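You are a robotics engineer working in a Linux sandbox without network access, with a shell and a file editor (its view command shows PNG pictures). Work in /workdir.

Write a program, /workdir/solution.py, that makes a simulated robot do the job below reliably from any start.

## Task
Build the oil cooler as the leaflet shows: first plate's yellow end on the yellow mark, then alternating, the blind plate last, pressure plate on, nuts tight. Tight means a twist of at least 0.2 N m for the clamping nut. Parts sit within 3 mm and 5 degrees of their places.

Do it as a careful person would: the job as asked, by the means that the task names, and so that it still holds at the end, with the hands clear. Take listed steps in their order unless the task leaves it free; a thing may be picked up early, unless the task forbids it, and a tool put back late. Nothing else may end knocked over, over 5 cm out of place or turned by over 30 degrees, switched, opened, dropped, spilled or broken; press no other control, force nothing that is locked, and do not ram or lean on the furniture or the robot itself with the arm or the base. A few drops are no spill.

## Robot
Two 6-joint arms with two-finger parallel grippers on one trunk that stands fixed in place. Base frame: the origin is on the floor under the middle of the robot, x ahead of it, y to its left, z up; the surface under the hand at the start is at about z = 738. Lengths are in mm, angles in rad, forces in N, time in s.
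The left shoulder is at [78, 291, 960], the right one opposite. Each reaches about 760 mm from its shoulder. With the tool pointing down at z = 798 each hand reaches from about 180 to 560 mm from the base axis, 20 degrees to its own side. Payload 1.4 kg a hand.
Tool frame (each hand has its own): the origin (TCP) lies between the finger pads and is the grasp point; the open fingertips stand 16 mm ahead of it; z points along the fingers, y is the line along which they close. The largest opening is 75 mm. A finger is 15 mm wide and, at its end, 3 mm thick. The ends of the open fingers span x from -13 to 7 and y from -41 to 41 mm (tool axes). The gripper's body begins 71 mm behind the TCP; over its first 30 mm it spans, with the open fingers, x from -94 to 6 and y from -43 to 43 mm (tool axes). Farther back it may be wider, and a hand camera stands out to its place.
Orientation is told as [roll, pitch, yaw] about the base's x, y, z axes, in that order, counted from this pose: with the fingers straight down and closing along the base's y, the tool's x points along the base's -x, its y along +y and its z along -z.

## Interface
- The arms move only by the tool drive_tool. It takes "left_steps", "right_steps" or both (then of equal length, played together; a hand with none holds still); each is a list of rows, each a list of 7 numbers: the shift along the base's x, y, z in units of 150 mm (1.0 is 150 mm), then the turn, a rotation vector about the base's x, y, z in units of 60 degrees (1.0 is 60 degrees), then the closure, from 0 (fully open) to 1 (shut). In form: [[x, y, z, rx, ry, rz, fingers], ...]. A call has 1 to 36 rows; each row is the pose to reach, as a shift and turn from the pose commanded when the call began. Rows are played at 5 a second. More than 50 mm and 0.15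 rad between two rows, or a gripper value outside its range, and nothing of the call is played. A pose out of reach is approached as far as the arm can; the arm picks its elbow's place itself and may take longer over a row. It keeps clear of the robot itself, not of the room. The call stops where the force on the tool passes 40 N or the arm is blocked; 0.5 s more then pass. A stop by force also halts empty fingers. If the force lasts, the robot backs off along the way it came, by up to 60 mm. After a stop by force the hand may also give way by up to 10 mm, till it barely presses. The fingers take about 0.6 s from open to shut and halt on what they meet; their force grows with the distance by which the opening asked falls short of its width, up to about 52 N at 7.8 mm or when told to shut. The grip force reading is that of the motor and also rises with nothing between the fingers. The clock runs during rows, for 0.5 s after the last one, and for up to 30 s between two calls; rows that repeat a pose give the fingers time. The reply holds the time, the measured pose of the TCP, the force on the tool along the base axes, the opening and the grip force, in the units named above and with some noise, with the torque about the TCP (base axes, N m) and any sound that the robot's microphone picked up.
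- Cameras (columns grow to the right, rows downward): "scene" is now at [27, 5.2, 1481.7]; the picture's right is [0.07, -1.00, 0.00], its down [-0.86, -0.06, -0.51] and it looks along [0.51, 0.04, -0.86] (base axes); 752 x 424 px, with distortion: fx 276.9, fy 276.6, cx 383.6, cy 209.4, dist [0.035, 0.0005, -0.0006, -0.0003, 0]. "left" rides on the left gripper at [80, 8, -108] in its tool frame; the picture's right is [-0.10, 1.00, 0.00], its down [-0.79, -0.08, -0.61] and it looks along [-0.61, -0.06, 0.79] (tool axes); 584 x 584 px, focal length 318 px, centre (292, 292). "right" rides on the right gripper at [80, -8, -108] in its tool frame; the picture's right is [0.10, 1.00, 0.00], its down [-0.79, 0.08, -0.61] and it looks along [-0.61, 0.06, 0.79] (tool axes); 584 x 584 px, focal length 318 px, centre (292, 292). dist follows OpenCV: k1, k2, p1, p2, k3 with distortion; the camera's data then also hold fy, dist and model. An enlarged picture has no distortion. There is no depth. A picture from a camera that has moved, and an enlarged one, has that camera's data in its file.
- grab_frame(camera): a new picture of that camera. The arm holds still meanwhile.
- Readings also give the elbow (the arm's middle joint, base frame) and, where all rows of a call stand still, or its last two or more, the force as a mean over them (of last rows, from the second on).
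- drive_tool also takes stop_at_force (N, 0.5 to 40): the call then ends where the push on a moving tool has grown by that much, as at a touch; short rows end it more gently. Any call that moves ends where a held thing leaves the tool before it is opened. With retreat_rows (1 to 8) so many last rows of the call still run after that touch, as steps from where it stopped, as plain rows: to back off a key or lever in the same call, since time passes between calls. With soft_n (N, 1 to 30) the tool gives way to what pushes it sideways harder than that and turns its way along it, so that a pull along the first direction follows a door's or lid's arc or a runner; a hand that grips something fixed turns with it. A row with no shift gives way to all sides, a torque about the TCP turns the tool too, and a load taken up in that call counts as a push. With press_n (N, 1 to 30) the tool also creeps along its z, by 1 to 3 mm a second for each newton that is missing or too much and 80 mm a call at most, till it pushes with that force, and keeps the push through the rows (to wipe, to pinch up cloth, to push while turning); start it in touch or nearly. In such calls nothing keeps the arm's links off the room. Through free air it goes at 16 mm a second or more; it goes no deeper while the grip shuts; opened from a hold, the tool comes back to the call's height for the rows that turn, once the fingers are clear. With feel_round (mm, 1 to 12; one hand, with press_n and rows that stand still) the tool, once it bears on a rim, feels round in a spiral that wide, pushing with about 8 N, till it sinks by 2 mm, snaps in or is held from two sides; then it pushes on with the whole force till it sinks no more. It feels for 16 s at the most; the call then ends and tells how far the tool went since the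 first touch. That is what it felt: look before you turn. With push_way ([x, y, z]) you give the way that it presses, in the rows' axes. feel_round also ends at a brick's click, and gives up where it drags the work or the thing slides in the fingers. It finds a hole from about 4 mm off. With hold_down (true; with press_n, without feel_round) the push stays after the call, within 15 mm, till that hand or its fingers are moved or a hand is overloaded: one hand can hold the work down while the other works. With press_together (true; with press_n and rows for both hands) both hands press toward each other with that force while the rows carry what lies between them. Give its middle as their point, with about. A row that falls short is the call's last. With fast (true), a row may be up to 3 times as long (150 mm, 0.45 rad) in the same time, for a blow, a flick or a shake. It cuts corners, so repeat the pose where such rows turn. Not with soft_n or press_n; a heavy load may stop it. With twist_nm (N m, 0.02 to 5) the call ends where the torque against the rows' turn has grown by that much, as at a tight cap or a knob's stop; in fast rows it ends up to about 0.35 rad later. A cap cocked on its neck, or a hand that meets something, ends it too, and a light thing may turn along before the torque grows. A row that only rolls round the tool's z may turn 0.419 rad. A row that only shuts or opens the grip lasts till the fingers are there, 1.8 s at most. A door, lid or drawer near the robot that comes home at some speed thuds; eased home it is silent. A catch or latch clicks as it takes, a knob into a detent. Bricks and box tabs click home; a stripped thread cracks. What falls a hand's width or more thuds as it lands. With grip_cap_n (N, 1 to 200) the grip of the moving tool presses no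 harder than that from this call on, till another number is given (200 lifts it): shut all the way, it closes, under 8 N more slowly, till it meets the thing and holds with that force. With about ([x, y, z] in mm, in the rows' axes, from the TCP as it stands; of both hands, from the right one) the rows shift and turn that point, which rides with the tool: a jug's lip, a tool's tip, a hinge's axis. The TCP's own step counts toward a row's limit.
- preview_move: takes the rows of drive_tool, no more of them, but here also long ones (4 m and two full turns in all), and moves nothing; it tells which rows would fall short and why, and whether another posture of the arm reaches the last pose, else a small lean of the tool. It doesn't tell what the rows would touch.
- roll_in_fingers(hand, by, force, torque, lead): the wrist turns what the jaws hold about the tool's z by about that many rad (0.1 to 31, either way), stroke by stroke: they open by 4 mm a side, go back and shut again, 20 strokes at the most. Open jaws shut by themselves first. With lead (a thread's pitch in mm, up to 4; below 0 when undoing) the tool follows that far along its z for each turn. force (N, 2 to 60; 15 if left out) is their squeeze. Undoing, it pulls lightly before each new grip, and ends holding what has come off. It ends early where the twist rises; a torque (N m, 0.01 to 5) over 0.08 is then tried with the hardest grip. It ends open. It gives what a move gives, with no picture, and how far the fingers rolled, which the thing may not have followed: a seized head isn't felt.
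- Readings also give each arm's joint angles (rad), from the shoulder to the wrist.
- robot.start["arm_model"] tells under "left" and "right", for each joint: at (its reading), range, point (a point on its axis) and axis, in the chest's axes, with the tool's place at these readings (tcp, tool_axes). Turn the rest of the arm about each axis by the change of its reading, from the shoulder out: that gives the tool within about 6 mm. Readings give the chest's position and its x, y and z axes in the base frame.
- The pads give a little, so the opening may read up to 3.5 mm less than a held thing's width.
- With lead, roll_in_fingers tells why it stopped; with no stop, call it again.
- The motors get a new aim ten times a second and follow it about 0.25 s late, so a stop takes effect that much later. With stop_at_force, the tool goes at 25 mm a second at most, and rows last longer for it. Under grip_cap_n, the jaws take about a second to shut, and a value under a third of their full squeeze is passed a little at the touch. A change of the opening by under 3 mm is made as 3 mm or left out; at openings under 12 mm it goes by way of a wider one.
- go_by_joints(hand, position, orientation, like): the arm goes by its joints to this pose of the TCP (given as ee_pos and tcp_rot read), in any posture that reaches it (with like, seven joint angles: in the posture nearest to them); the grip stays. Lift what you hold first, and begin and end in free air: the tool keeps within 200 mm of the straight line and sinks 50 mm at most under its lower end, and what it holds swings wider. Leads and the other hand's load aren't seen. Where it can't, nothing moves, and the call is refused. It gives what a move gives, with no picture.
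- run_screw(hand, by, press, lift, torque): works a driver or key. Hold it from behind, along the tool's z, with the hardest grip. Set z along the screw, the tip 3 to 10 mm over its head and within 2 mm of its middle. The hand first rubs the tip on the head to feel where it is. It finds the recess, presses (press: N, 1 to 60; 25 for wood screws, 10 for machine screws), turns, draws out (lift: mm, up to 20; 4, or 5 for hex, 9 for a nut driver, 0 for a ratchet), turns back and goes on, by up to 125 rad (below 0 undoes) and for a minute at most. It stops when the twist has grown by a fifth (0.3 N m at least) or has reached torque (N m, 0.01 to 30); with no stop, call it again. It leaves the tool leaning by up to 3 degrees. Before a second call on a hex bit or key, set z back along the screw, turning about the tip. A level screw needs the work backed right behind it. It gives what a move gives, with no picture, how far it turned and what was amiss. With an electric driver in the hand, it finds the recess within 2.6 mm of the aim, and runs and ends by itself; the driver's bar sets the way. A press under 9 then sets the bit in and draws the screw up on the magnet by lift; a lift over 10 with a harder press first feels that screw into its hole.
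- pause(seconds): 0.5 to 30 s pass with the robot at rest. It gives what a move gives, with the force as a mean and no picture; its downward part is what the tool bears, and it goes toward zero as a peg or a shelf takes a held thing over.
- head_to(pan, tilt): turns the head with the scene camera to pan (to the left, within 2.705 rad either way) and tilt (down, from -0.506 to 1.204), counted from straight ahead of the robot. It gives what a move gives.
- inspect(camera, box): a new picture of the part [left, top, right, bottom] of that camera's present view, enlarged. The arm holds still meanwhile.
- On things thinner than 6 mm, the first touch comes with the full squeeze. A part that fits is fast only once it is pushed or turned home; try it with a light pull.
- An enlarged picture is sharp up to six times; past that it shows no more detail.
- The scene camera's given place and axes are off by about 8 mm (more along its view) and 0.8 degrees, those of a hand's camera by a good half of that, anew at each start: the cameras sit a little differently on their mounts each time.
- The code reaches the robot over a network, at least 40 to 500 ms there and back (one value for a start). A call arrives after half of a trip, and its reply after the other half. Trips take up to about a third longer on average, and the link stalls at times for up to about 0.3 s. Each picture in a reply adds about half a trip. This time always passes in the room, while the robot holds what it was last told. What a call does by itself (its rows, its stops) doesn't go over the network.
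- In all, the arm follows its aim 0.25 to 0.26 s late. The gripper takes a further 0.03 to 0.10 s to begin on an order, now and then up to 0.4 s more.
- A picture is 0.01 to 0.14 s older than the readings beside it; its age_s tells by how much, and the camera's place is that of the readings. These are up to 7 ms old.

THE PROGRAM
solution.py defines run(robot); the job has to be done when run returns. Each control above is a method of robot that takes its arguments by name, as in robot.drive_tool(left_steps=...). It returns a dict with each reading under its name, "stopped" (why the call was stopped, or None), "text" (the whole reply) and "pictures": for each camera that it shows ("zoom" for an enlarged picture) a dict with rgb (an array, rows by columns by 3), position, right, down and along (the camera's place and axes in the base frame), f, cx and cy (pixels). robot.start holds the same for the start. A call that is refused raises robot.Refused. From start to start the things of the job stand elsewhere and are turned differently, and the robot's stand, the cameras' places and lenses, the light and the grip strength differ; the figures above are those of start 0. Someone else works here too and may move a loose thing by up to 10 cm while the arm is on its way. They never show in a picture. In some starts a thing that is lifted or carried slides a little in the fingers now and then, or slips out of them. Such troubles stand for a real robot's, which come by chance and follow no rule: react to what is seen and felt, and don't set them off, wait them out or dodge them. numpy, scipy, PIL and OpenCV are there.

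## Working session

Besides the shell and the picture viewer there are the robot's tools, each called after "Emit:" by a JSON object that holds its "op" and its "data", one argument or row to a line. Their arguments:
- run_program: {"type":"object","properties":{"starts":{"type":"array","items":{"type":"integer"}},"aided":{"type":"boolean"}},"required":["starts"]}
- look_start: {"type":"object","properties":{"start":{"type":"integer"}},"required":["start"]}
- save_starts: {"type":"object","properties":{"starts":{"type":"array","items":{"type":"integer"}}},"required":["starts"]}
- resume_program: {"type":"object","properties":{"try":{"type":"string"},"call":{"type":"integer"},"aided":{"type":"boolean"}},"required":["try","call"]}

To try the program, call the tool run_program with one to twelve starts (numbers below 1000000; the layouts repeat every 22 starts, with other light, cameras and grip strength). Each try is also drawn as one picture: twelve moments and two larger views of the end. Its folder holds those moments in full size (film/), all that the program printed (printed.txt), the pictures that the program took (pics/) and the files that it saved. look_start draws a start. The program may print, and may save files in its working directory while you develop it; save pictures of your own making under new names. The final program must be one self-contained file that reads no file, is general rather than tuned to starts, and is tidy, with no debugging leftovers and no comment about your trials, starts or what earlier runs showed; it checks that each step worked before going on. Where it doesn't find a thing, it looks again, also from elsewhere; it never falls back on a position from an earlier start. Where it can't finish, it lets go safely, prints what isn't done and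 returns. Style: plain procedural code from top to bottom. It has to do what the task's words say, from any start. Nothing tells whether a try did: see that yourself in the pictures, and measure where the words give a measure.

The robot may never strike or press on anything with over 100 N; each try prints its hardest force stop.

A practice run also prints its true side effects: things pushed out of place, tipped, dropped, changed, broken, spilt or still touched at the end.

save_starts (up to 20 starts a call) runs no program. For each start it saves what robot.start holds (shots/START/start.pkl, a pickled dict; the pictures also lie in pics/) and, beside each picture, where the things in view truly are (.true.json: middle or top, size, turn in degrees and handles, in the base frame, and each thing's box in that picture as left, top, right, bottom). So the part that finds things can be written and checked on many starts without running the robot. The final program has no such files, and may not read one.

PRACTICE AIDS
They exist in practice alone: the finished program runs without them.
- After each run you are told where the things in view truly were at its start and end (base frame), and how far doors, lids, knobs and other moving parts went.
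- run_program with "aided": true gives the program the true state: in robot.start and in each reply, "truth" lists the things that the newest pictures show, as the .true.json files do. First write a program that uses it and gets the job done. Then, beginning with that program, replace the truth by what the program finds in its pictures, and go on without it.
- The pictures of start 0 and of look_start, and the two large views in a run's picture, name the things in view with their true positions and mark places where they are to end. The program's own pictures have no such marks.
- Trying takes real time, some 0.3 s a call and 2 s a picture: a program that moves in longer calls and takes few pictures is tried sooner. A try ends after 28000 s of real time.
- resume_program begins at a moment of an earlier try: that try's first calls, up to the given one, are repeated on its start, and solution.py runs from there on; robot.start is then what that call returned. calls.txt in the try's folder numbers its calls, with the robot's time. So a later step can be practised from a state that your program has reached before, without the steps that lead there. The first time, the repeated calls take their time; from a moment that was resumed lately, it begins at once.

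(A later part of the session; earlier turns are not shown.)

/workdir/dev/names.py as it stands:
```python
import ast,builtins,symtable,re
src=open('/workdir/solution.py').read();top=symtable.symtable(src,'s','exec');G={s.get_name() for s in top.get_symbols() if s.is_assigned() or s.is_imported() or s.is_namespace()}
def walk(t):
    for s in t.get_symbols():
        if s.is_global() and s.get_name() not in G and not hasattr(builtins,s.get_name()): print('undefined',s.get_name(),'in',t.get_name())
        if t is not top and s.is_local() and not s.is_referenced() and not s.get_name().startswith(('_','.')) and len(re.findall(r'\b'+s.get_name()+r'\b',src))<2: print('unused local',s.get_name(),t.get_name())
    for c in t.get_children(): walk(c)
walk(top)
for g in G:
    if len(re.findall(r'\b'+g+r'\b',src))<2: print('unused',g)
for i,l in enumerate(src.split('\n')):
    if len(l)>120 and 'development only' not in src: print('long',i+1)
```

```bash
cd /workdir && cp solution.py dev/final_062.py && rm -rf dev/src_062 && cp -r src dev/src_062 && wc -l solution.py && awk 'length>120' solution.py | wc -l && python dev/names.py; grep -n "open(\|pickle\|truth\|imwrite\|\.save(" solution.py | head; python -c "import ast;ast.parse(open('solution.py').read());print('ok')"
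```

```text
1765 solution.py
0
ok
```

Emit:
{"op": "run_program", "data": {
  "starts": [624,625,626,627,628,629,630,631,632,633,634,636]
}}

```text
start 624: the program ran to its end; ended at 1392 s after 897 calls; force stops 0; side effects: none; picture: runs/062_start624/film.png
truly, at the start (base frame, mm): channel plate middle [339.0, 302.0, 748.0], turned -88.0 degrees; channel plate middle [427.0, 305.0, 748.0], turned -88.0 degrees; channel plate middle [515.0, 307.0, 748.0], turned -88.0 degrees; channel plate middle [603.0, 310.0, 748.0], turned -88.0 degrees; channel plate middle [366.0, -187.0, 748.0], turned -84.0 degrees; channel plate middle [453.0, -178.0, 748.0], turned -84.0 degrees; channel plate middle [541.0, -169.0, 748.0], turned -84.0 degrees; channel plate middle [628.0, -160.0, 748.0], turned -84.0 degrees; blind plate middle [628.0, 98.0, 748.0], turned -93.0 degrees; pressure plate middle [362.0, 48.0, 749.0], turned -89.0 degrees; clamping nut middle [348.0, 459.0, 740.0], turned -64.0 degrees; clamping nut middle [435.0, 443.0, 740.0], turned -65.0 degrees; clamping nut middle [406.0, -324.0, 740.0], turned -59.0 degrees; clamping nut middle [491.0, -331.0, 740.0], turned -123.0 degrees; plate rest middle [471.0, 306.0, 739.0], turned -88.0 degrees; plate rest middle [497.0, -174.0, 739.0], turned -84.0 degrees
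truly, at the end (base frame, mm): channel plate middle [495.0, 79.0, 790.0], turned 95.0 degrees; channel plate middle [497.0, 79.0, 786.0], turned -85.0 degrees; channel plate middle [496.0, 80.0, 797.0], turned 94.0 degrees; channel plate middle [496.0, 80.0, 813.0], turned 95.0 degrees; pressure plate middle [496.0, 79.0, 836.0], turned -85.0 degrees; clamping nut middle [529.0, 135.0, 835.0], turned -109.0 degrees; clamping nut middle [537.0, 31.0, 835.0], turned -120.0 degrees; clamping nut middle [463.0, 25.0, 835.0], turned -73.0 degrees; clamping nut middle [455.0, 129.0, 835.0], turned -127.0 degrees; retaining cap middle [392.0, -556.0, 739.0], turned -85.0 degrees; filter candle middle [465.0, -602.0, 803.0], turned -85.0 degrees; distance tube middle [487.0, -518.0, 814.0], turned -85.0 degrees; drive shaft middle [482.0, -460.0, 818.0], turned -85.0 degrees; bronze bush middle [397.0, -686.0, 746.0], turned -85.0 degrees; distance tube middle [477.0, -402.0, 814.0], turned -85.0 degrees; filter candle middle [470.0, -658.0, 803.0], turned -85.0 degrees

start 625: the program ran to its end; ended at 1803 s after 1083 calls; force stops 0; side effects: none; picture: runs/062_start625/film.png
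truly, at the start (base frame, mm): channel plate middle [368.0, 287.0, 757.0], turned -82.0 degrees; channel plate middle [455.0, 300.0, 757.0], turned -82.0 degrees; channel plate middle [542.0, 313.0, 757.0], turned -82.0 degrees; channel plate middle [629.0, 326.0, 757.0], turned -82.0 degrees; channel plate middle [393.0, -190.0, 757.0], turned -90.0 degrees; channel plate middle [481.0, -189.0, 757.0], turned -90.0 degrees; channel plate middle [569.0, -189.0, 757.0], turned -90.0 degrees; channel plate middle [657.0, -188.0, 757.0], turned -90.0 degrees; blind plate middle [644.0, 70.0, 757.0], turned -73.0 degrees; pressure plate middle [393.0, 43.0, 758.0], turned -89.0 degrees; clamping nut middle [426.0, 425.0, 749.0], turned -91.0 degrees; clamping nut middle [469.0, 455.0, 749.0], turned -89.0 degrees; clamping nut middle [493.0, -326.0, 749.0], turned -66.0 degrees; clamping nut middle [557.0, -348.0, 749.0], turned -70.0 degrees; distance tube middle [505.0, -416.0, 823.0], turned -86.0 degrees; drive shaft middle [509.0, -473.0, 828.0], turned -86.0 degrees
truly, at the end (base frame, mm): channel plate middle [525.0, 66.0, 803.0], turned -86.0 degrees; channel plate middle [525.0, 66.0, 795.0], turned -85.0 degrees; channel plate middle [525.0, 66.0, 799.0], turned 94.0 degrees; channel plate middle [525.0, 66.0, 819.0], turned -86.0 degrees; channel plate middle [524.0, 66.0, 811.0], turned -86.0 degrees; channel plate middle [525.0, 67.0, 807.0], turned 95.0 degrees; channel plate middle [525.0, 65.0, 815.0], turned 95.0 degrees; pressure plate middle [525.0, 66.0, 846.0], turned -86.0 degrees; clamping nut middle [565.0, 17.0, 845.0], turned 178.0 degrees; clamping nut middle [557.0, 121.0, 845.0], turned -173.0 degrees; clamping nut middle [484.0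, 115.0, 845.0], turned -89.0 degrees; clamping nut middle [492.0, 12.0, 845.0], turned -102.0 degrees; retaining cap middle [419.0, -569.0, 749.0], turned -86.0 degrees; filter candle middle [492.0, -615.0, 813.0], turned -86.0 degrees; distance tube middle [513.0, -531.0, 823.0], turned -86.0 degrees; drive shaft middle [509.0, -473.0, 828.0], turned -86.0 degrees
Looking again: the left arm was stopped: stopped in row 3 (left hand): the held thing left the tool; the commanded pose is now the measured one.

start 626: the program ran to its end; ended at 1872 s after 1219 calls; force stops 0; side effects: none; picture: runs/062_start626/film.png
truly, at the start (base frame, mm): channel plate middle [364.0, 341.0, 751.0], turned -83.0 degrees; channel plate middle [451.0, 353.0, 751.0], turned -83.0 degrees; channel plate middle [538.0, 364.0, 751.0], turned -83.0 degrees; channel plate middle [626.0, 375.0, 751.0], turned -83.0 degrees; channel plate middle [380.0, -140.0, 751.0], turned -84.0 degrees; channel plate middle [467.0, -130.0, 751.0], turned -84.0 degrees; channel plate middle [555.0, -120.0, 751.0], turned -84.0 degrees; channel plate middle [642.0, -111.0, 751.0], turned -84.0 degrees; blind plate middle [642.0, 105.0, 751.0], turned -93.0 degrees; pressure plate middle [371.0, 96.0, 752.0], turned -87.0 degrees; clamping nut middle [422.0, 499.0, 743.0], turned -106.0 degrees; clamping nut middle [489.0, 495.0, 743.0], turned -73.0 degrees; clamping nut middle [464.0, -293.0, 743.0], turned -151.0 degrees; clamping nut middle [529.0, -262.0, 743.0], turned -81.0 degrees; drive shaft middle [501.0, -408.0, 822.0], turned -85.0 degrees; distance tube middle [496.0, -351.0, 817.0], turned -85.0 degrees
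truly, at the end (base frame, mm): channel plate middle [515.0, 132.0, 797.0], turned -85.0 degrees; channel plate middle [514.0, 131.0, 789.0], turned -85.0 degrees; channel plate middle [514.0, 131.0, 793.0], turned 94.0 degrees; pressure plate middle [515.0, 131.0, 840.0], turned -85.0 degrees; clamping nut middle [556.0, 83.0, 839.0], turned -165.0 degrees; clamping nut middle [482.0, 77.0, 839.0], turned 107.0 degrees; clamping nut middle [547.0, 186.0, 839.0], turned -126.0 degrees; clamping nut middle [473.0, 180.0, 839.0], turned -117.0 degrees; retaining cap middle [412.0, -504.0, 743.0], turned -85.0 degrees; bronze bush middle [416.0, -634.0, 750.0], turned -85.0 degrees; filter candle middle [485.0, -550.0, 807.0], turned -85.0 degrees; filter candle middle [489.0, -606.0, 807.0], turned -85.0 degrees; distance tube middle [506.0, -466.0, 817.0], turned -85.0 degrees; drive shaft middle [501.0, -408.0, 822.0], turned -85.0 degrees; distance tube middle [496.0, -351.0, 817.0], turned -85.0 degrees; filter candle middle [540.0, -546.0, 807.0], turned -85.0 degrees
Looking again: the left arm was stopped: stopped in row 4 (left hand): the held thing left the tool; the commanded pose is now the measured one.
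Looking again: the left arm was stopped: stopped in row 3 (left hand): the held thing left the tool; the commanded pose is now the measured one.

start 627: the program ran to its end; ended at 1752 s after 1006 calls; force stops 0; side effects: none; picture: runs/062_start627/film.png
truly, at the start (base frame, mm): channel plate middle [367.0, 207.0, 762.0], turned -89.0 degrees; channel plate middle [455.0, 209.0, 762.0], turned -89.0 degrees; channel plate middle [543.0, 210.0, 762.0], turned -89.0 degrees; channel plate middle [631.0, 212.0, 762.0], turned -89.0 degrees; channel plate middle [350.0, -260.0, 762.0], turned -85.0 degrees; channel plate middle [438.0, -252.0, 762.0], turned -85.0 degrees; channel plate middle [525.0, -244.0, 762.0], turned -85.0 degrees; channel plate middle [613.0, -236.0, 762.0], turned -85.0 degrees; blind plate middle [626.0, -9.0, 762.0], turned -94.0 degrees; pressure plate middle [371.0, -30.0, 763.0], turned -87.0 degrees; clamping nut middle [443.0, 350.0, 754.0], turned -2.0 degrees; clamping nut middle [584.0, 371.0, 754.0], turned -75.0 degrees; clamping nut middle [389.0, -396.0, 754.0], turned -75.0 degrees; plate rest middle [482.0, -248.0, 753.0], turned -85.0 degrees; distance tube middle [453.0, -491.0, 828.0], turned -90.0 degrees; scrap tray middle [552.0, 583.0, 761.0], turned -90.0 degrees
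truly, at the end (base frame, mm): channel plate middle [512.0, -13.0, 820.0], turned 90.0 degrees; channel plate middle [512.0, -13.0, 816.0], turned -90.0 degrees; channel plate middle [512.0, -13.0, 808.0], turned -90.0 degrees; channel plate middle [513.0, -12.0, 812.0], turned 90.0 degrees; channel plate middle [511.0, -11.0, 804.0], turned 90.0 degrees; channel plate middle [511.0, -11.0, 800.0], turned -90.0 degrees; channel plate middle [512.0, -12.0, 824.0], turned -90.0 degrees; pressure plate middle [512.0, -12.0, 850.0], turned -90.0 degrees; clamping nut middle [549.0, 40.0, 849.0], turned -51.0 degrees; clamping nut middle [475.0, 40.0, 849.0], turned -171.0 degrees; clamping nut middle [475.0, -64.0, 849.0], turned -96.0 degrees; clamping nut middle [549.0, -64.0, 849.0], turned -39.0 degrees; distance tube middle [453.0, -491.0, 828.0], turned -90.0 degrees; retaining cap middle [356.0, -636.0, 753.0], turned -90.0 degrees; drive shaft middle [453.0, -549.0, 832.0], turned -90.0 degrees; distance tube middle [453.0, -607.0, 828.0], turned -90.0 degrees
Looking again: the plate has left the fingers.
Looking again: the left arm was stopped: stopped in row 5 (left hand): the held thing left the tool; the commanded pose is now the measured one.

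start 628: the program ran to its end; ended at 2088 s after 1242 calls; force stops 0; side effects: none; picture: runs/062_start628/film.png
truly, at the start (base frame, mm): channel plate middle [351.0, 294.0, 754.0], turned -86.0 degrees; channel plate middle [439.0, 300.0, 754.0], turned -86.0 degrees; channel plate middle [527.0, 306.0, 754.0], turned -86.0 degrees; channel plate middle [615.0, 312.0, 754.0], turned -86.0 degrees; channel plate middle [390.0, -173.0, 754.0], turned -94.0 degrees; channel plate middle [478.0, -180.0, 754.0], turned -94.0 degrees; channel plate middle [566.0, -187.0, 754.0], turned -94.0 degrees; channel plate middle [653.0, -193.0, 754.0], turned -94.0 degrees; blind plate middle [644.0, 65.0, 754.0], turned -82.0 degrees; pressure plate middle [377.0, 53.0, 755.0], turned -91.0 degrees; clamping nut middle [445.0, 446.0, 746.0], turned 69.0 degrees; clamping nut middle [546.0, 462.0, 746.0], turned -102.0 degrees; clamping nut middle [412.0, -314.0, 746.0], turned 178.0 degrees; clamping nut middle [682.0, -325.0, 746.0], turned -97.0 degrees; distance tube middle [481.0, -414.0, 820.0], turned -88.0 degrees; drive shaft middle [483.0, -472.0, 824.0], turned -88.0 degrees
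truly, at the end (base frame, mm): channel plate middle [525.0, 66.0, 800.0], turned -88.0 degrees; channel plate middle [525.0, 66.0, 796.0], turned 92.0 degrees; channel plate middle [525.0, 66.0, 792.0], turned -89.0 degrees; channel plate middle [525.0, 66.0, 815.0], turned -89.0 degrees; channel plate middle [525.0, 66.0, 804.0], turned 92.0 degrees; channel plate middle [525.0, 66.0, 808.0], turned -88.0 degrees; channel plate middle [525.0, 66.0, 811.0], turned 91.0 degrees; pressure plate middle [525.0, 66.0, 842.0], turned -88.0 degrees; clamping nut middle [561.0, 120.0, 841.0], turned 2.0 degrees; clamping nut middle [563.0, 16.0, 841.0], turned -180.0 degrees; clamping nut middle [487.0, 118.0, 841.0], turned 139.0 degrees; clamping nut middle [489.0, 14.0, 841.0], turned -119.0 degrees; retaining cap middle [389.0, -562.0, 745.0], turned -88.0 degrees; filter candle middle [459.0, -612.0, 809.0], turned -88.0 degrees; distance tube middle [485.0, -530.0, 820.0], turned -88.0 degrees; drive shaft middle [483.0, -472.0, 824.0], turned -88.0 degrees
Looking again: the fingers did not get down beside the nut.

start 629: the program ran to its end; ended at 1591 s after 1080 calls; force stops 0; side effects: none; picture: runs/062_start629/film.png
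truly, at the start (base frame, mm): channel plate middle [364.0, 285.0, 752.0], turned -87.0 degrees; channel plate middle [452.0, 290.0, 752.0], turned -87.0 degrees; channel plate middle [540.0, 295.0, 752.0], turned -87.0 degrees; channel plate middle [627.0, 301.0, 752.0], turned -87.0 degrees; channel plate middle [339.0, -192.0, 752.0], turned -83.0 degrees; channel plate middle [427.0, -181.0, 752.0], turned -83.0 degrees; channel plate middle [514.0, -171.0, 752.0], turned -83.0 degrees; channel plate middle [602.0, -160.0, 752.0], turned -83.0 degrees; blind plate middle [637.0, 85.0, 752.0], turned -87.0 degrees; pressure plate middle [357.0, 59.0, 753.0], turned -90.0 degrees; clamping nut middle [372.0, 455.0, 744.0], turned -64.0 degrees; clamping nut middle [555.0, 450.0, 744.0], turned -64.0 degrees; clamping nut middle [438.0, -324.0, 744.0], turned -84.0 degrees; clamping nut middle [537.0, -324.0, 744.0], turned 18.0 degrees; distance tube middle [434.0, -409.0, 818.0], turned -91.0 degrees; drive shaft middle [434.0, -467.0, 822.0], turned -91.0 degrees
truly, at the end (base frame, mm): channel plate middle [497.0, 69.0, 798.0], turned -91.0 degrees; channel plate middle [497.0, 68.0, 790.0], turned -91.0 degrees; channel plate middle [495.0, 68.0, 794.0], turned 89.0 degrees; channel plate middle [496.0, 69.0, 806.0], turned -91.0 degrees; channel plate middle [496.0, 70.0, 802.0], turned 89.0 degrees; channel plate middle [495.0, 69.0, 810.0], turned 90.0 degrees; channel plate middle [495.0, 69.0, 814.0], turned -91.0 degrees; pressure plate middle [496.0, 69.0, 840.0], turned -91.0 degrees; clamping nut middle [533.0, 121.0, 840.0], turned -142.0 degrees; clamping nut middle [532.0, 17.0, 840.0], turned -132.0 degrees; clamping nut middle [459.0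, 122.0, 839.0], turned -83.0 degrees; clamping nut middle [458.0, 18.0, 839.0], turned 6.0 degrees; filter candle middle [404.0, -607.0, 807.0], turned -91.0 degrees; retaining cap middle [336.0, -554.0, 743.0], turned -91.0 degrees; distance tube middle [433.0, -525.0, 818.0], turned -91.0 degrees; drive shaft middle [434.0, -467.0, 822.0], turned -91.0 degrees
Looking again: the nut is not where it was.

start 630: the program ran to its end; ended at 1696 s after 998 calls; force stops 0; side effects: none; picture: runs/062_start630/film.png
truly, at the start (base frame, mm): channel plate middle [363.0, 327.0, 762.0], turned -94.0 degrees; channel plate middle [451.0, 321.0, 762.0], turned -94.0 degrees; channel plate middle [539.0, 316.0, 762.0], turned -94.0 degrees; channel plate middle [627.0, 310.0, 762.0], turned -94.0 degrees; channel plate middle [351.0, -163.0, 762.0], turned -92.0 degrees; channel plate middle [439.0, -165.0, 762.0], turned -92.0 degrees; channel plate middle [527.0, -168.0, 762.0], turned -92.0 degrees; channel plate middle [615.0, -170.0, 762.0], turned -92.0 degrees; blind plate middle [627.0, 98.0, 762.0], turned -84.0 degrees; pressure plate middle [372.0, 89.0, 763.0], turned -85.0 degrees; clamping nut middle [376.0, 455.0, 754.0], turned -104.0 degrees; clamping nut middle [665.0, 460.0, 754.0], turned -101.0 degrees; clamping nut middle [349.0, -310.0, 754.0], turned 154.0 degrees; clamping nut middle [556.0, -343.0, 754.0], turned -86.0 degrees; distance tube middle [465.0, -395.0, 828.0], turned -89.0 degrees; drive shaft middle [465.0, -453.0, 832.0], turned -89.0 degrees
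truly, at the end (base frame, mm): channel plate middle [517.0, 85.0, 804.0], turned 91.0 degrees; channel plate middle [516.0, 84.0, 800.0], turned -89.0 degrees; pressure plate middle [516.0, 84.0, 850.0], turned -89.0 degrees; clamping nut middle [554.0, 33.0, 849.0], turned -158.0 degrees; clamping nut middle [552.0, 137.0, 849.0], turned -156.0 degrees; clamping nut middle [478.0, 136.0, 849.0], turned -172.0 degrees; clamping nut middle [480.0, 32.0, 849.0], turned -113.0 degrees; retaining cap middle [369.0, -542.0, 753.0], turned -89.0 degrees; filter candle middle [439.0, -593.0, 817.0], turned -89.0 degrees; distance tube middle [466.0, -511.0, 828.0], turned -89.0 degrees; bronze bush middle [365.0, -672.0, 760.0], turned -89.0 degrees; filter candle middle [439.0, -649.0, 817.0], turned -89.0 degrees; drive shaft middle [465.0, -453.0, 832.0], turned -89.0 degrees; distance tube middle [465.0, -395.0, 828.0], turned -89.0 degrees; filter candle middle [495.0, -593.0, 817.0], turned -89.0 degrees; shaft holder middle [465.0, -453.0, 774.0], turned -89.0 degrees

start 631: the program ran to its end; ended at 1550 s after 969 calls; force stops 0; side effects: none; picture: runs/062_start631/film.png
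truly, at the start (base frame, mm): channel plate middle [353.0, 291.0, 746.0], turned -92.0 degrees; channel plate middle [441.0, 288.0, 746.0], turned -92.0 degrees; channel plate middle [529.0, 286.0, 746.0], turned -92.0 degrees; channel plate middle [617.0, 283.0, 746.0], turned -92.0 degrees; channel plate middle [333.0, -206.0, 746.0], turned -90.0 degrees; channel plate middle [421.0, -206.0, 746.0], turned -90.0 degrees; channel plate middle [509.0, -206.0, 746.0], turned -90.0 degrees; channel plate middle [597.0, -206.0, 746.0], turned -90.0 degrees; blind plate middle [614.0, 73.0, 746.0], turned -83.0 degrees; pressure plate middle [361.0, 65.0, 747.0], turned -89.0 degrees; clamping nut middle [359.0, 418.0, 738.0], turned -73.0 degrees; clamping nut middle [524.0, 415.0, 738.0], turned -101.0 degrees; clamping nut middle [449.0, -363.0, 738.0], turned -108.0 degrees; clamping nut middle [548.0, -362.0, 738.0], turned -58.0 degrees; plate rest middle [465.0, -206.0, 737.0], turned -90.0 degrees; distance tube middle [424.0, -433.0, 812.0], turned -92.0 degrees
truly, at the end (base frame, mm): channel plate middle [496.0, 44.0, 792.0], turned -91.0 degrees; channel plate middle [494.0, 43.0, 788.0], turned 88.0 degrees; channel plate middle [495.0, 43.0, 784.0], turned -92.0 degrees; channel plate middle [494.0, 44.0, 804.0], turned 88.0 degrees; channel plate middle [495.0, 44.0, 800.0], turned -92.0 degrees; channel plate middle [494.0, 43.0, 796.0], turned 88.0 degrees; channel plate middle [496.0, 44.0, 808.0], turned -92.0 degrees; pressure plate middle [494.0, 43.0, 835.0], turned -92.0 degrees; clamping nut middle [533.0, 95.0, 834.0], turned -154.0 degrees; clamping nut middle [530.0, -9.0, 834.0], turned -176.0 degrees; clamping nut middle [459.0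, 97.0, 834.0], turned -117.0 degrees; clamping nut middle [456.0, -7.0, 834.0], turned -97.0 degrees; distance tube middle [421.0, -549.0, 812.0], turned -92.0 degrees; filter candle middle [391.0, -631.0, 802.0], turned -92.0 degrees; retaining cap middle [323.0, -577.0, 738.0], turned -92.0 degrees; drive shaft middle [423.0, -491.0, 817.0], turned -92.0 degrees

start 632: the program ran to its end; ended at 1455 s after 883 calls; force stops 0; side effects: none; picture: runs/062_start632/film.png
truly, at the start (base frame, mm): channel plate middle [345.0, 70.0, 760.0], turned -89.0 degrees; channel plate middle [433.0, 71.0, 760.0], turned -89.0 degrees; channel plate middle [521.0, 72.0, 760.0], turned -89.0 degrees; channel plate middle [609.0, 73.0, 760.0], turned -89.0 degrees; channel plate middle [345.0, -414.0, 760.0], turned -87.0 degrees; channel plate middle [433.0, -409.0, 760.0], turned -87.0 degrees; channel plate middle [521.0, -404.0, 760.0], turned -87.0 degrees; channel plate middle [609.0, -400.0, 760.0], turned -87.0 degrees; blind plate middle [610.0, -136.0, 760.0], turned -91.0 degrees; pressure plate middle [358.0, -175.0, 761.0], turned 111.0 degrees; clamping nut middle [431.0, 224.0, 752.0], turned -9.0 degrees; clamping nut middle [589.0, 229.0, 752.0], turned -70.0 degrees; clamping nut middle [372.0, -580.0, 752.0], turned -147.0 degrees; clamping nut middle [443.0, -545.0, 752.0], turned -74.0 degrees; plate rest middle [477.0, -407.0, 751.0], turned -87.0 degrees; scrap tray middle [531.0, 434.0, 759.0], turned -90.0 degrees
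truly, at the end (base frame, mm): channel plate middle [498.0, -160.0, 806.0], turned -89.0 degrees; channel plate middle [496.0, -160.0, 798.0], turned -90.0 degrees; channel plate middle [498.0, -161.0, 814.0], turned -90.0 degrees; channel plate middle [498.0, -161.0, 810.0], turned 90.0 degrees; channel plate middle [497.0, -161.0, 802.0], turned 90.0 degrees; channel plate middle [497.0, -161.0, 817.0], turned 90.0 degrees; pressure plate middle [497.0, -161.0, 848.0], turned 90.0 degrees; clamping nut middle [460.0, -109.0, 847.0], turned -151.0 degrees; clamping nut middle [461.0, -213.0, 847.0], turned 164.0 degrees; clamping nut middle [534.0, -109.0, 847.0], turned -86.0 degrees; clamping nut middle [535.0, -213.0, 847.0], turned -20.0 degrees; distance tube middle [444.0, -640.0, 826.0], turned -90.0 degrees; drive shaft middle [444.0, -698.0, 830.0], turned -90.0 degrees; wing nut middle [444.0, 599.0, 755.0], turned -90.0 degrees; distance tube middle [445.0, -756.0, 826.0], turned -90.0 degrees; shaft holder middle [444.0, -698.0, 772.0], turned -90.0 degrees

start 633: the program ran to its end; ended at 1363 s after 875 calls; force stops 0; side effects: none; picture: runs/062_start633/film.png
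truly, at the start (base frame, mm): channel plate middle [335.0, 388.0, 749.0], turned -84.0 degrees; channel plate middle [423.0, 397.0, 749.0], turned -84.0 degrees; channel plate middle [510.0, 405.0, 749.0], turned -84.0 degrees; channel plate middle [598.0, 414.0, 749.0], turned -84.0 degrees; channel plate middle [350.0, -112.0, 749.0], turned -86.0 degrees; channel plate middle [438.0, -105.0, 749.0], turned -86.0 degrees; channel plate middle [525.0, -98.0, 749.0], turned -86.0 degrees; channel plate middle [613.0, -92.0, 749.0], turned -86.0 degrees; blind plate middle [619.0, 157.0, 749.0], turned -95.0 degrees; pressure plate middle [371.0, 125.0, 750.0], turned -90.0 degrees; clamping nut middle [345.0, 522.0, 741.0], turned 98.0 degrees; clamping nut middle [448.0, 542.0, 741.0], turned -54.0 degrees; clamping nut middle [396.0, -263.0, 741.0], turned -57.0 degrees; clamping nut middle [456.0, -249.0, 741.0], turned -87.0 degrees; plate rest middle [481.0, -102.0, 740.0], turned -86.0 degrees; plate rest middle [466.0, 401.0, 740.0], turned -84.0 degrees
truly, at the end (base frame, mm): channel plate middle [505.0, 153.0, 791.0], turned 92.0 degrees; channel plate middle [505.0, 152.0, 787.0], turned -88.0 degrees; channel plate middle [504.0, 154.0, 795.0], turned -88.0 degrees; pressure plate middle [505.0, 153.0, 838.0], turned -88.0 degrees; clamping nut middle [540.0, 206.0, 837.0], turned 12.0 degrees; clamping nut middle [543.0, 102.0, 837.0], turned -121.0 degrees; clamping nut middle [466.0, 204.0, 837.0], turned -65.0 degrees; clamping nut middle [469.0, 100.0, 837.0], turned -99.0 degrees; bronze bush middle [368.0, -606.0, 748.0], turned -88.0 degrees; filter candle middle [440.0, -526.0, 805.0], turned -88.0 degrees; retaining cap middle [370.0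, -476.0, 741.0], turned -88.0 degrees; filter candle middle [442.0, -582.0, 805.0], turned -88.0 degrees; distance tube middle [466.0, -443.0, 815.0], turned -88.0 degrees; filter candle middle [496.0, -524.0, 805.0], turned -88.0 degrees; drive shaft middle [464.0, -385.0, 820.0], turned -88.0 degrees; filter candle middle [498.0, -580.0, 805.0], turned -88.0 degrees

start 634: the program ran to its end; ended at 1729 s after 994 calls; force stops 0; side effects: none; picture: runs/062_start634/film.png
truly, at the start (base frame, mm): channel plate middle [398.0, 329.0, 763.0], turned -89.0 degrees; channel plate middle [486.0, 331.0, 763.0], turned -89.0 degrees; channel plate middle [574.0, 333.0, 763.0], turned -89.0 degrees; channel plate middle [662.0, 335.0, 763.0], turned -89.0 degrees; channel plate middle [372.0, -127.0, 763.0], turned -99.0 degrees; channel plate middle [459.0, -140.0, 763.0], turned -99.0 degrees; channel plate middle [546.0, -153.0, 763.0], turned -99.0 degrees; channel plate middle [633.0, -166.0, 763.0], turned -99.0 degrees; blind plate middle [657.0, 114.0, 763.0], turned -98.0 degrees; pressure plate middle [411.0, 101.0, 764.0], turned -87.0 degrees; clamping nut middle [383.0, 485.0, 755.0], turned -74.0 degrees; clamping nut middle [516.0, 467.0, 755.0], turned 13.0 degrees; clamping nut middle [385.0, -294.0, 755.0], turned -126.0 degrees; clamping nut middle [533.0, -304.0, 755.0], turned -110.0 degrees; drive shaft middle [458.0, -435.0, 833.0], turned -93.0 degrees; distance tube middle [461.0, -377.0, 829.0], turned -93.0 degrees
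truly, at the end (base frame, mm): channel plate middle [542.0, 99.0, 805.0], turned 87.0 degrees; channel plate middle [540.0, 99.0, 801.0], turned -93.0 degrees; pressure plate middle [541.0, 98.0, 852.0], turned -93.0 degrees; clamping nut middle [581.0, 149.0, 851.0], turned -149.0 degrees; clamping nut middle [576.0, 45.0, 851.0], turned -58.0 degrees; clamping nut middle [502.0, 48.0, 851.0], turned -112.0 degrees; clamping nut middle [507.0, 152.0, 851.0], turned -124.0 degrees; filter candle middle [423.0, -573.0, 818.0], turned -93.0 degrees; retaining cap middle [357.0, -518.0, 754.0], turned -93.0 degrees; bronze bush middle [344.0, -648.0, 761.0], turned -93.0 degrees; filter candle middle [420.0, -629.0, 818.0], turned -93.0 degrees; distance tube middle [455.0, -493.0, 829.0], turned -93.0 degrees; drive shaft middle [458.0, -435.0, 833.0], turned -93.0 degrees; filter candle middle [479.0, -576.0, 818.0], turned -93.0 degrees; filter candle middle [476.0, -632.0, 818.0], turned -93.0 degrees; distance tube middle [461.0, -377.0, 829.0], turned -93.0 degrees

start 636: the program ran to its end; ended at 1800 s after 1043 calls; force stops 0; side effects: none; picture: runs/062_start636/film.png
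truly, at the start (base frame, mm): channel plate middle [377.0, 380.0, 753.0], turned -94.0 degrees; channel plate middle [465.0, 374.0, 753.0], turned -94.0 degrees; channel plate middle [552.0, 368.0, 753.0], turned -94.0 degrees; channel plate middle [640.0, 363.0, 753.0], turned -94.0 degrees; channel plate middle [368.0, -147.0, 753.0], turned -86.0 degrees; channel plate middle [456.0, -141.0, 753.0], turned -86.0 degrees; channel plate middle [544.0, -136.0, 753.0], turned -86.0 degrees; channel plate middle [632.0, -130.0, 753.0], turned -86.0 degrees; blind plate middle [662.0, 154.0, 753.0], turned -93.0 degrees; pressure plate middle [402.0, 114.0, 754.0], turned -94.0 degrees; clamping nut middle [419.0, 511.0, 745.0], turned 106.0 degrees; clamping nut middle [684.0, 500.0, 745.0], turned -85.0 degrees; clamping nut middle [459.0, -277.0, 745.0], turned -59.0 degrees; clamping nut middle [581.0, -279.0, 745.0], turned -121.0 degrees; drive shaft middle [470.0, -421.0, 824.0], turned -91.0 degrees; distance tube middle [471.0, -363.0, 819.0], turned -91.0 degrees
truly, at the end (base frame, mm): channel plate middle [533.0, 115.0, 791.0], turned -91.0 degrees; channel plate middle [533.0, 115.0, 795.0], turned 89.0 degrees; pressure plate middle [533.0, 115.0, 842.0], turned -91.0 degrees; clamping nut middle [570.0, 63.0, 841.0], turned 20.0 degrees; clamping nut middle [496.0, 64.0, 841.0], turned -126.0 degrees; clamping nut middle [571.0, 167.0, 841.0], turned -60.0 degrees; clamping nut middle [497.0, 168.0, 841.0], turned -151.0 degrees; filter candle middle [440.0, -560.0, 809.0], turned -91.0 degrees; retaining cap middle [372.0, -507.0, 745.0], turned -91.0 degrees; bronze bush middle [364.0, -637.0, 752.0], turned -91.0 degrees; filter candle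 middle [440.0, -616.0, 809.0], turned -91.0 degrees; distance tube middle [469.0, -479.0, 819.0], turned -91.0 degrees; drive shaft middle [470.0, -421.0, 824.0], turned -91.0 degrees; filter candle middle [496.0, -561.0, 809.0], turned -91.0 degrees; filter candle middle [496.0, -617.0, 809.0], turned -91.0 degrees; distance tube middle [471.0, -363.0, 819.0], turned -91.0 degrees
```

```bash
cd /workdir && for d in runs/062_start*; do echo "== $d"; cat $d/printed.txt; done; cmp solution.py dev/final_062.py && echo same; ls runs/062_start626 runs/062_start626/film; tail -12 runs/062_start626/calls.txt | cut -c1-260
```

```text
== runs/062_start624
== runs/062_start625
Looking again: the left arm was stopped: stopped in row 3 (left hand): the held thing left the tool; the commanded pose is now the measured one.
== runs/062_start626
Looking again: the left arm was stopped: stopped in row 4 (left hand): the held thing left the tool; the commanded pose is now the measured one.
Looking again: the left arm was stopped: stopped in row 3 (left hand): the held thing left the tool; the commanded pose is now the measured one.
== runs/062_start627
Looking again: the plate has left the fingers.
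Looking again: the left arm was stopped: stopped in row 5 (left hand): the held thing left the tool; the commanded pose is now the measured one.
== runs/062_start628
Looking again: the fingers did not get down beside the nut.
== runs/062_start629
Looking again: the nut is not where it was.
== runs/062_start630
== runs/062_start631
== runs/062_start632
== runs/062_start633
== runs/062_start634
== runs/062_start636
same
runs/062_start626:
calls.txt
film
film.png
pics
printed.txt
solution.py

runs/062_start626/film:
00_0s.png
01_47s.png
02_107s.png
03_175s.png
04_280s.png
05_439s.png
06_685s.png
07_848s.png
08_1049s.png
09_1291s.png
10_1590s.png
11_1872s.png
1208 1856.2 s drive_tool
1209 1857.3 s drive_tool
1210 1858.4 s drive_tool
1211 1859.6 s drive_tool
1212 1860.6 s drive_tool
1213 1861.7 s drive_tool
1214 1863.3 s drive_tool
1215 1864.7 s drive_tool
1216 1869.2 s drive_tool
1217 1870.0 s go_by_joints
1218 1870.2 s inspect
1219 1871.7 s pause
```

View /workdir/runs/062_start626/film.png

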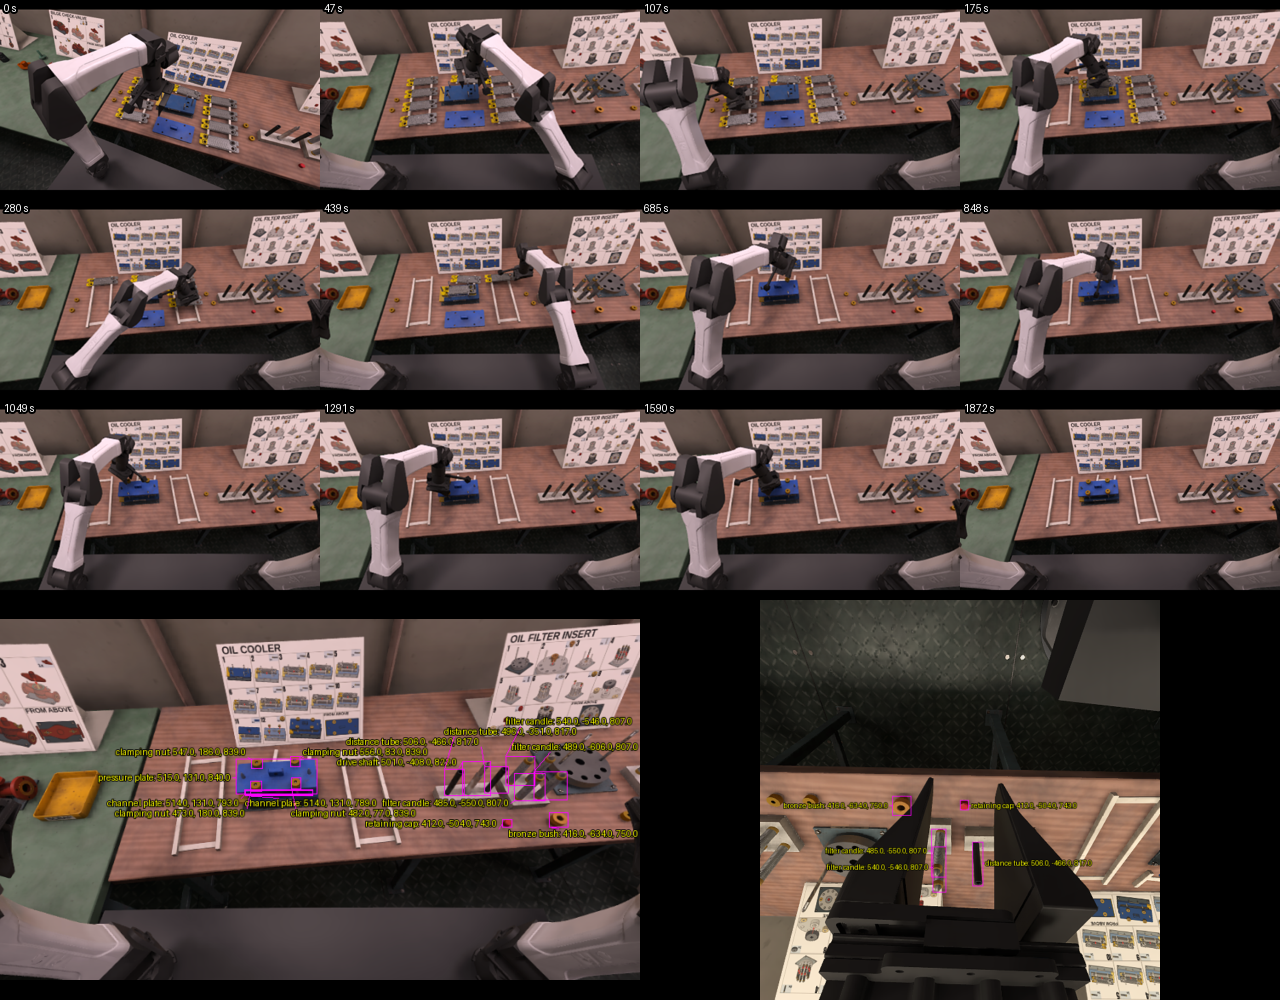

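```bash
cd /workdir && cat src/g_nuts.py src/h_job.py
```

```text
# ---------------------------------------------------------------- the nuts

PITCH = 1.25
THREAD = 7.7                # how far a nut runs down its stud
NUT_OPENING = 40.0
SWEEP_STEP = 8 * DEG
TWIST = 0.3                 # N m: the 0.2 that make a nut tight, and the friction in the wrist


def nut_seat(stud, turn=0.0):
    return pose([*stud, COVER_TOP + NUT_HEIGHT], rz(turn))


def set_nut_on(hand, base, seats):
    """Lowers the held nut until the stud's tip has gone into it."""
    arm, on_tip = arms[hand], ON_TIPS["nut"]
    _, seat, _ = seating(hand, "nut", arm["hold"], seats)

    def tool_at(height):
        return over_seat(base, seat, height) @ arm["hold"]

    travel(hand, within_reach(hand, tool_at(on_tip + 12)), carry_height("nut"))
    for _ in range(8):
        look_at_held(hand, "nut")
        with contextlib.suppress(Unseen):
            base = look_at_base(hand_picture(hand), base, world["top"])
        nut = inv(base) @ tool_pose(hand) @ inv(arm["hold"])
        note("nut at", nut[:3, 3] - [*seat[:2, 3], on_tip], truth("nut", tool_pose(hand)[:3, 3]))  #dbg
        if nut[2, 3] < on_tip - 3 and norm((nut - seat)[:2, 3]) < 4:
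            let_go(hand)
            return
        if nut[2, 3] < on_tip + 6:
            move(hand, raised(tool_pose(hand), on_tip + 8 - nut[2, 3]))
        settle(hand, tool_at(on_tip + 4), (0.8, 2, 0.7))
        follow(hand, [tool_at(on_tip - depth) for depth in (0, 3, 6, 9)])
    raise Trouble("the nut does not go onto its stud")


def around_nut(stud, yaw, tilt):
    R = facing(yaw, tilt)
    return pose(apply(world["base"], [*stud, COVER_TOP + 9]) - R @ [1, 0, TIP], R)


def widest_sweep(stud):
    """The hand that can turn the nut on a stud the farthest in one stroke, and its poses along that stroke."""
    best = None, []
    for tilt, hand in itertools.product(np.arange(-14, -39, -4) * DEG, SIDE):
        poses = [around_nut(stud, yaw, tilt) for yaw in np.arange(np.pi, -np.pi, -SWEEP_STEP)]
        for reached, stretch in itertools.groupby(poses, lambda T: spare_reach(hand, T) > 18):
            sweep = list(stretch)
            if reached and len(sweep) > len(best[1]) + 1:
                best = hand, sweep
    if len(best[1]) < 4:
        raise Trouble("no hand can turn the nut")
    return best


def approach_nut(stud, height):
    """Brings the open fingers around the nut on a stud; gives the hand and its poses along a stroke."""
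    hand, sweep = widest_sweep(stud)
    nut, over = raised(world["base"] @ nut_seat(stud), height), raised(sweep[len(sweep) // 2], height + 26)
    make_ready(hand, NUT_OPENING)
    travel(hand, within_reach(hand, over), carry_height("nut"))
    seen = home_in(hand, nut, inv(nut) @ over, lambda near: look_at_lying(hand, "nut", near, 22))
    sweep = [pose((seen - nut)[:3, 3]) @ T for T in sweep]
    settle(hand, raised(sweep[len(sweep) // 2], height + 18), (2, 3, 1))
    move(hand, sweep[len(sweep) // 2], 8)
    return hand, sweep


def swing(hand, sweep, goal):
    """Turns the open fingers about the nut, to the pose of the sweep with this number."""
    nearest = int(np.argmin([norm(gap(T, tool_pose(hand))[3:]) for T in sweep]))
    if nearest != goal:
        follow(hand, sweep[goal:nearest:2 * np.sign(nearest - goal)][::-1], fast=True)
    settle(hand, sweep[goal], (2, 2.5, 1), 3)


def turn_nut(hand, sweep, stops):
    """One clockwise stroke by these poses of the sweep, cut short once the nut has resisted three times.

    Tells how far it went, and the twist at each stop."""
    arm, twists = arms[hand], []
    swing(hand, sweep, stops[0])
    set_fingers(hand, 0)
    if not 22.5 < arm["opening"] < 28.5:
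        raise Trouble("the fingers did not close on the nut")
    start = heading(tool_pose(hand))
    try:
        for first, last in itertools.pairwise(stops):
            follow(hand, sweep[first + 1:last + 1])
            twists.append(arm["torque"][2])
            if sum(twist > TWIST for twist in twists) == 3:
                break
    except Trouble as stop:
        if "left the tool" not in str(stop):        # which is how fingers that skid over the knurl are reported
            raise
    turned = (start - heading(tool_pose(hand)) + 1) % (2 * np.pi) - 1
    note("stroke", turned / DEG, np.array(twists), DBG["last"][hand + "_grasp_force"])  #dbg
    set_fingers(hand, NUT_OPENING)
    return turned, twists


def gap_under_nut(pic, stud):
    """How far the nut on a stud stands over the cover: where the line of sight to it meets the stud's axis."""
    seat = look_at_base(pic, world["base"], world["top"]) @ nut_seat(stud)
    T, quality = max((find_nut(pic, raised(seat, height), 3) for height in (0, 4, 8)), key=lambda nut: nut[1])
    eye, nut = apply(inv(seat), [pic["pose"][:3, 3], T[:3, 3]])
    sight = (nut - eye) / norm((nut - eye)[:2])
    on_axis = nut - sight * (nut[:2] @ sight[:2])
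    note("GAP", on_axis, quality, truth("nut", seat[:3, 3]))  #dbg
    if quality < 0.6 or norm(on_axis[:2]) > 4:
        raise Trouble("the nut is not seen on its stud")
    return on_axis[2]


def run_nut_down(stud):
    """Turns a nut down until it is about to touch the cover."""
    before = [np.inf] * 3
    while (height := gap_under_nut(cooler_picture(), stud)) > 1.5:
        if height > before[-3] - 0.5:
            raise Trouble("the nut does not run down its stud")
        before.append(height)
        hand, sweep = approach_nut(stud, height)
        to_go = min(height, THREAD) / PITCH * 2 * np.pi
        for _ in range(40):
            turned, twists = turn_nut(hand, sweep, (0, min(int(to_go / SWEEP_STEP), len(sweep) - 1)))
            to_go -= turned
            if max(twists, default=TWIST) > 0.8 * TWIST or to_go < 3 * SWEEP_STEP:
                break


def tighten_nut(stud):
    """Turns a nut until it keeps resisting; tells whether it was tight already."""
    (hand, sweep), twists = approach_nut(stud, 0), []
    for _ in range(20):
        twists += turn_nut(hand, sweep, range(max(0, len(sweep) // 2 - 7), len(sweep), 2)[:8])[1]
        if sum(twist > TWIST for twist in twists[-6:]) >= 3:
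            return max(twists[:2]) > TWIST
    raise Trouble("the nut does not get tight")


# ---------------------------------------------------------------- the job

def clear_hands():
    """Puts back what a hand still holds, and takes both hands away."""
    keep_readings(world["robot"].pause(seconds=0.5))
    for hand, arm in arms.items():
        if arm["grip"] and arm["opening"] > arm["grip"]["width"] - 5:
            with contextlib.suppress(Trouble):
                put_down(hand, *arm["taken"])
        arm.update(grip=None, load=0.0)
        if not is_parked(hand):
            set_fingers(hand, min(75, arm["opening"] + 10))
            withdraw(hand)


def persist(step, *arguments):
    """Does a step. After any trouble it frees the hands, looks over the table anew and tries again."""
    missing = False
    for attempt in range(10):
        try:
            if attempt:
                clear_hands()
                survey(by_hand=missing or attempt > 2)
            return step(*arguments, attempt)
        except (Trouble, world["robot"].Refused) as trouble:
            print(f"Looking again: {trouble}.")
            note("TROUBLE", trouble, truth(""))  #dbg
            missing = isinstance(trouble, Missing)
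    raise Trouble("the step failed ten times")


def take(kind, blind, seats):
    """Gets a part into a hand that can bring it onto one of the seats; gives that hand and the base as it sees it."""
    for _ in range(8):
        parts = [part for part in world["parts"][kind] if part["blind"] == blind]
        part, hand, grip, rest = next_move(kind, parts, seats)
        note("PLAN", kind, seats[0][:3, 3], part["pose"], hand, grip["hold"], rest if rest is not None else "")  #dbg
        make_ready(hand, grip["opening"])
        base = sight_seat(hand, kind, grip, seats) if rest is None else None
        planned = part["pose"]
        try:
            seen = reach_down(hand, kind, part, grip)
        except Moved:
            continue
        if not grip["width"]:
            push(hand, seen @ grip["hold"], rest @ inv(planned) @ seen @ grip["hold"])
            survey()
            continue
        if grip.get("pulls"):
            pull(hand, part, grip, rest @ inv(planned) @ seen)
            continue
        pick_up(hand, kind, part, grip, seen)
        if rest is None:
            return hand, base
        put_down(hand, kind, rest)
        world["parts"][kind].append(dict(part, pose=rest))
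        if kind == "nut":
            survey()
    raise Trouble(f"the {kind} did not come within reach")


def fit_plate(kind, blind, seats, attempt):
    if attempt:
        pic = cooler_picture()
        if any(is_seated(pic, kind, seat) for seat in seats):
            return
    stack_part(*take(kind, blind, seats), kind, seats)


def fit_nut(stud, attempt):
    seats = [nut_seat(stud, turn * DEG) for turn in range(0, 360, 15)]
    if stud not in world["studs taken"]:
        set_nut_on(*take("nut", False, seats), seats)
        world["studs taken"].append(stud)
    run_nut_down(stud)


def tighten_nuts(attempt):
    """Goes round the nuts crosswise until all of them are found tight, since each of them eases the others."""
    for stud in STUDS if attempt else ():
        fit_nut(stud, attempt)
    if not any(all([tighten_nut(stud) for stud in STUDS]) for _ in range(4)):
        raise Trouble("the nuts do not stay tight")
    pic = cooler_picture()
    if max(gap_under_nut(pic, stud) for stud in STUDS) > 1.5:
        raise Trouble("a nut is not down on the pressure plate")


def get_ready():
    for hand in SIDE:
        park(hand)
    find_base()
    calibrate()
    map_clutter(survey())
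    plates, covers = [[part["pose"] for part in world["parts"][kind]] for kind in ("plate", "cover")]
    spots = [(A + B)[:2, 3] / 2 for A, B in itertools.combinations(plates, 2) if norm((A - B)[:2, 3]) < 100]
    spots += [apply(T, [x, 0, 0])[:2] for T in covers for x in (-70, 0, 70)]
    world["rests"] = dict(plate=[raised(levelled(T), world["table"] + PLATE_ON_RAILS - T[2, 3]) for T in plates],
                          cover=covers, nut=[pose([*spot, world["table"] + NUT_HEIGHT]) for spot in spots])


def run(robot):
    begin(robot)
    steps = [("finding the parts", get_ready, ())]
    for k in range(9):
        seat = pose([0, 0, (k + 0.5) * PLATE_STEP], rz(k * np.pi))
        name = f"channel plate {k + 1}" if k < 8 else "the blind plate"
        steps.append((name, persist, (fit_plate, "plate", k == 8, [seat])))
    seats = [pose([0, 0, COVER_TOP], rz(turn)) for turn in (0, np.pi)]
    steps.append(("the pressure plate", persist, (fit_plate, "cover", False, seats)))
    back_first = sorted(STUDS, key=lambda stud: stud[1])
    steps += [(f"nut {k + 1}", persist, (fit_nut, stud)) for k, stud in enumerate(back_first)]
    steps.append(("tightening the nuts", persist, (tighten_nuts,)))
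    steps = steps[resumed(robot):]  #dbg
    try:
        while steps:
            _, step, arguments = steps[0]
            step(*arguments)
            del steps[0]
            checkpoint(16 - len(steps))  #dbg
    except (Trouble, robot.Refused) as trouble:
        print(f"Stopped: {trouble}. Not done: {', '.join(step[0] for step in steps)}.")
    try:
        clear_hands()
    except (Trouble, robot.Refused) as trouble:
        print(f"The hands could not be taken away: {trouble}.")
    fetch_picture("scene"); note("FINAL", truth("plate"), truth("nut"))  #dbg
```

```bash
cd /workdir && python - <<'E'
import glob,os
from PIL import Image, ImageDraw
ims=[]
for d in sorted(glob.glob('runs/062_start*')):
    p=sorted(glob.glob(d+'/pics/*.png'), key=lambda f:int(os.path.basename(f).split('_')[0]))
    print(d,len(p),p[-1])
    im=Image.open(p[-1]).convert('RGB'); im.thumbnail((420,330))
    ImageDraw.Draw(im).text((4,4),d[-3:],fill=(255,255,0)); ims.append(im)
W=max(i.width for i in ims);H=max(i.height for i in ims)
M=Image.new('RGB',(W*4,H*3))
for k,i in enumerate(ims): M.paste(i,((k%4)*W,(k//4)*H))
M.save('dev/ends_062.png')
E
for s in 625 626 627; do echo == $s; grep -n -i "left the tool\|stopped\|thud" runs/062_start$s/calls.txt | cut -c1-200 | head -20; grep -n "pause" runs/062_start$s/calls.txt | head -20; done; ls runs/062_start625/pics | head -8; ls runs/062_start625/pics | wc -l
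```

```text
runs/062_start624 179 runs/062_start624/pics/956_zoom.png
runs/062_start625 200 runs/062_start625/pics/1146_zoom.png
runs/062_start626 251 runs/062_start626/pics/1284_zoom.png
runs/062_start627 210 runs/062_start627/pics/1069_zoom.png
runs/062_start628 217 runs/062_start628/pics/1307_zoom.png
runs/062_start629 191 runs/062_start629/pics/1143_zoom.png
runs/062_start630 191 runs/062_start630/pics/1060_zoom.png
runs/062_start631 185 runs/062_start631/pics/1030_zoom.png
runs/062_start632 195 runs/062_start632/pics/943_zoom.png
runs/062_start633 183 runs/062_start633/pics/936_zoom.png
runs/062_start634 189 runs/062_start634/pics/1056_zoom.png
runs/062_start636 206 runs/062_start636/pics/1106_zoom.png
== 625
6:6 8.3 s pause
578:578 928.3 s pause
1083:1083 1803.1 s pause
== 626
6:6 9.3 s pause
462:462 624.9 s pause
628:628 936.2 s pause
1219:1219 1871.7 s pause
== 627
6:6 9.7 s pause
94:94 154.5 s pause
327:327 532.9 s pause
1006:1006 1752.1 s pause
000_left.json
000_left.png
000_right.json
000_right.png
000_scene.json
000_scene.png
008_scene.json
008_scene.png
400
```

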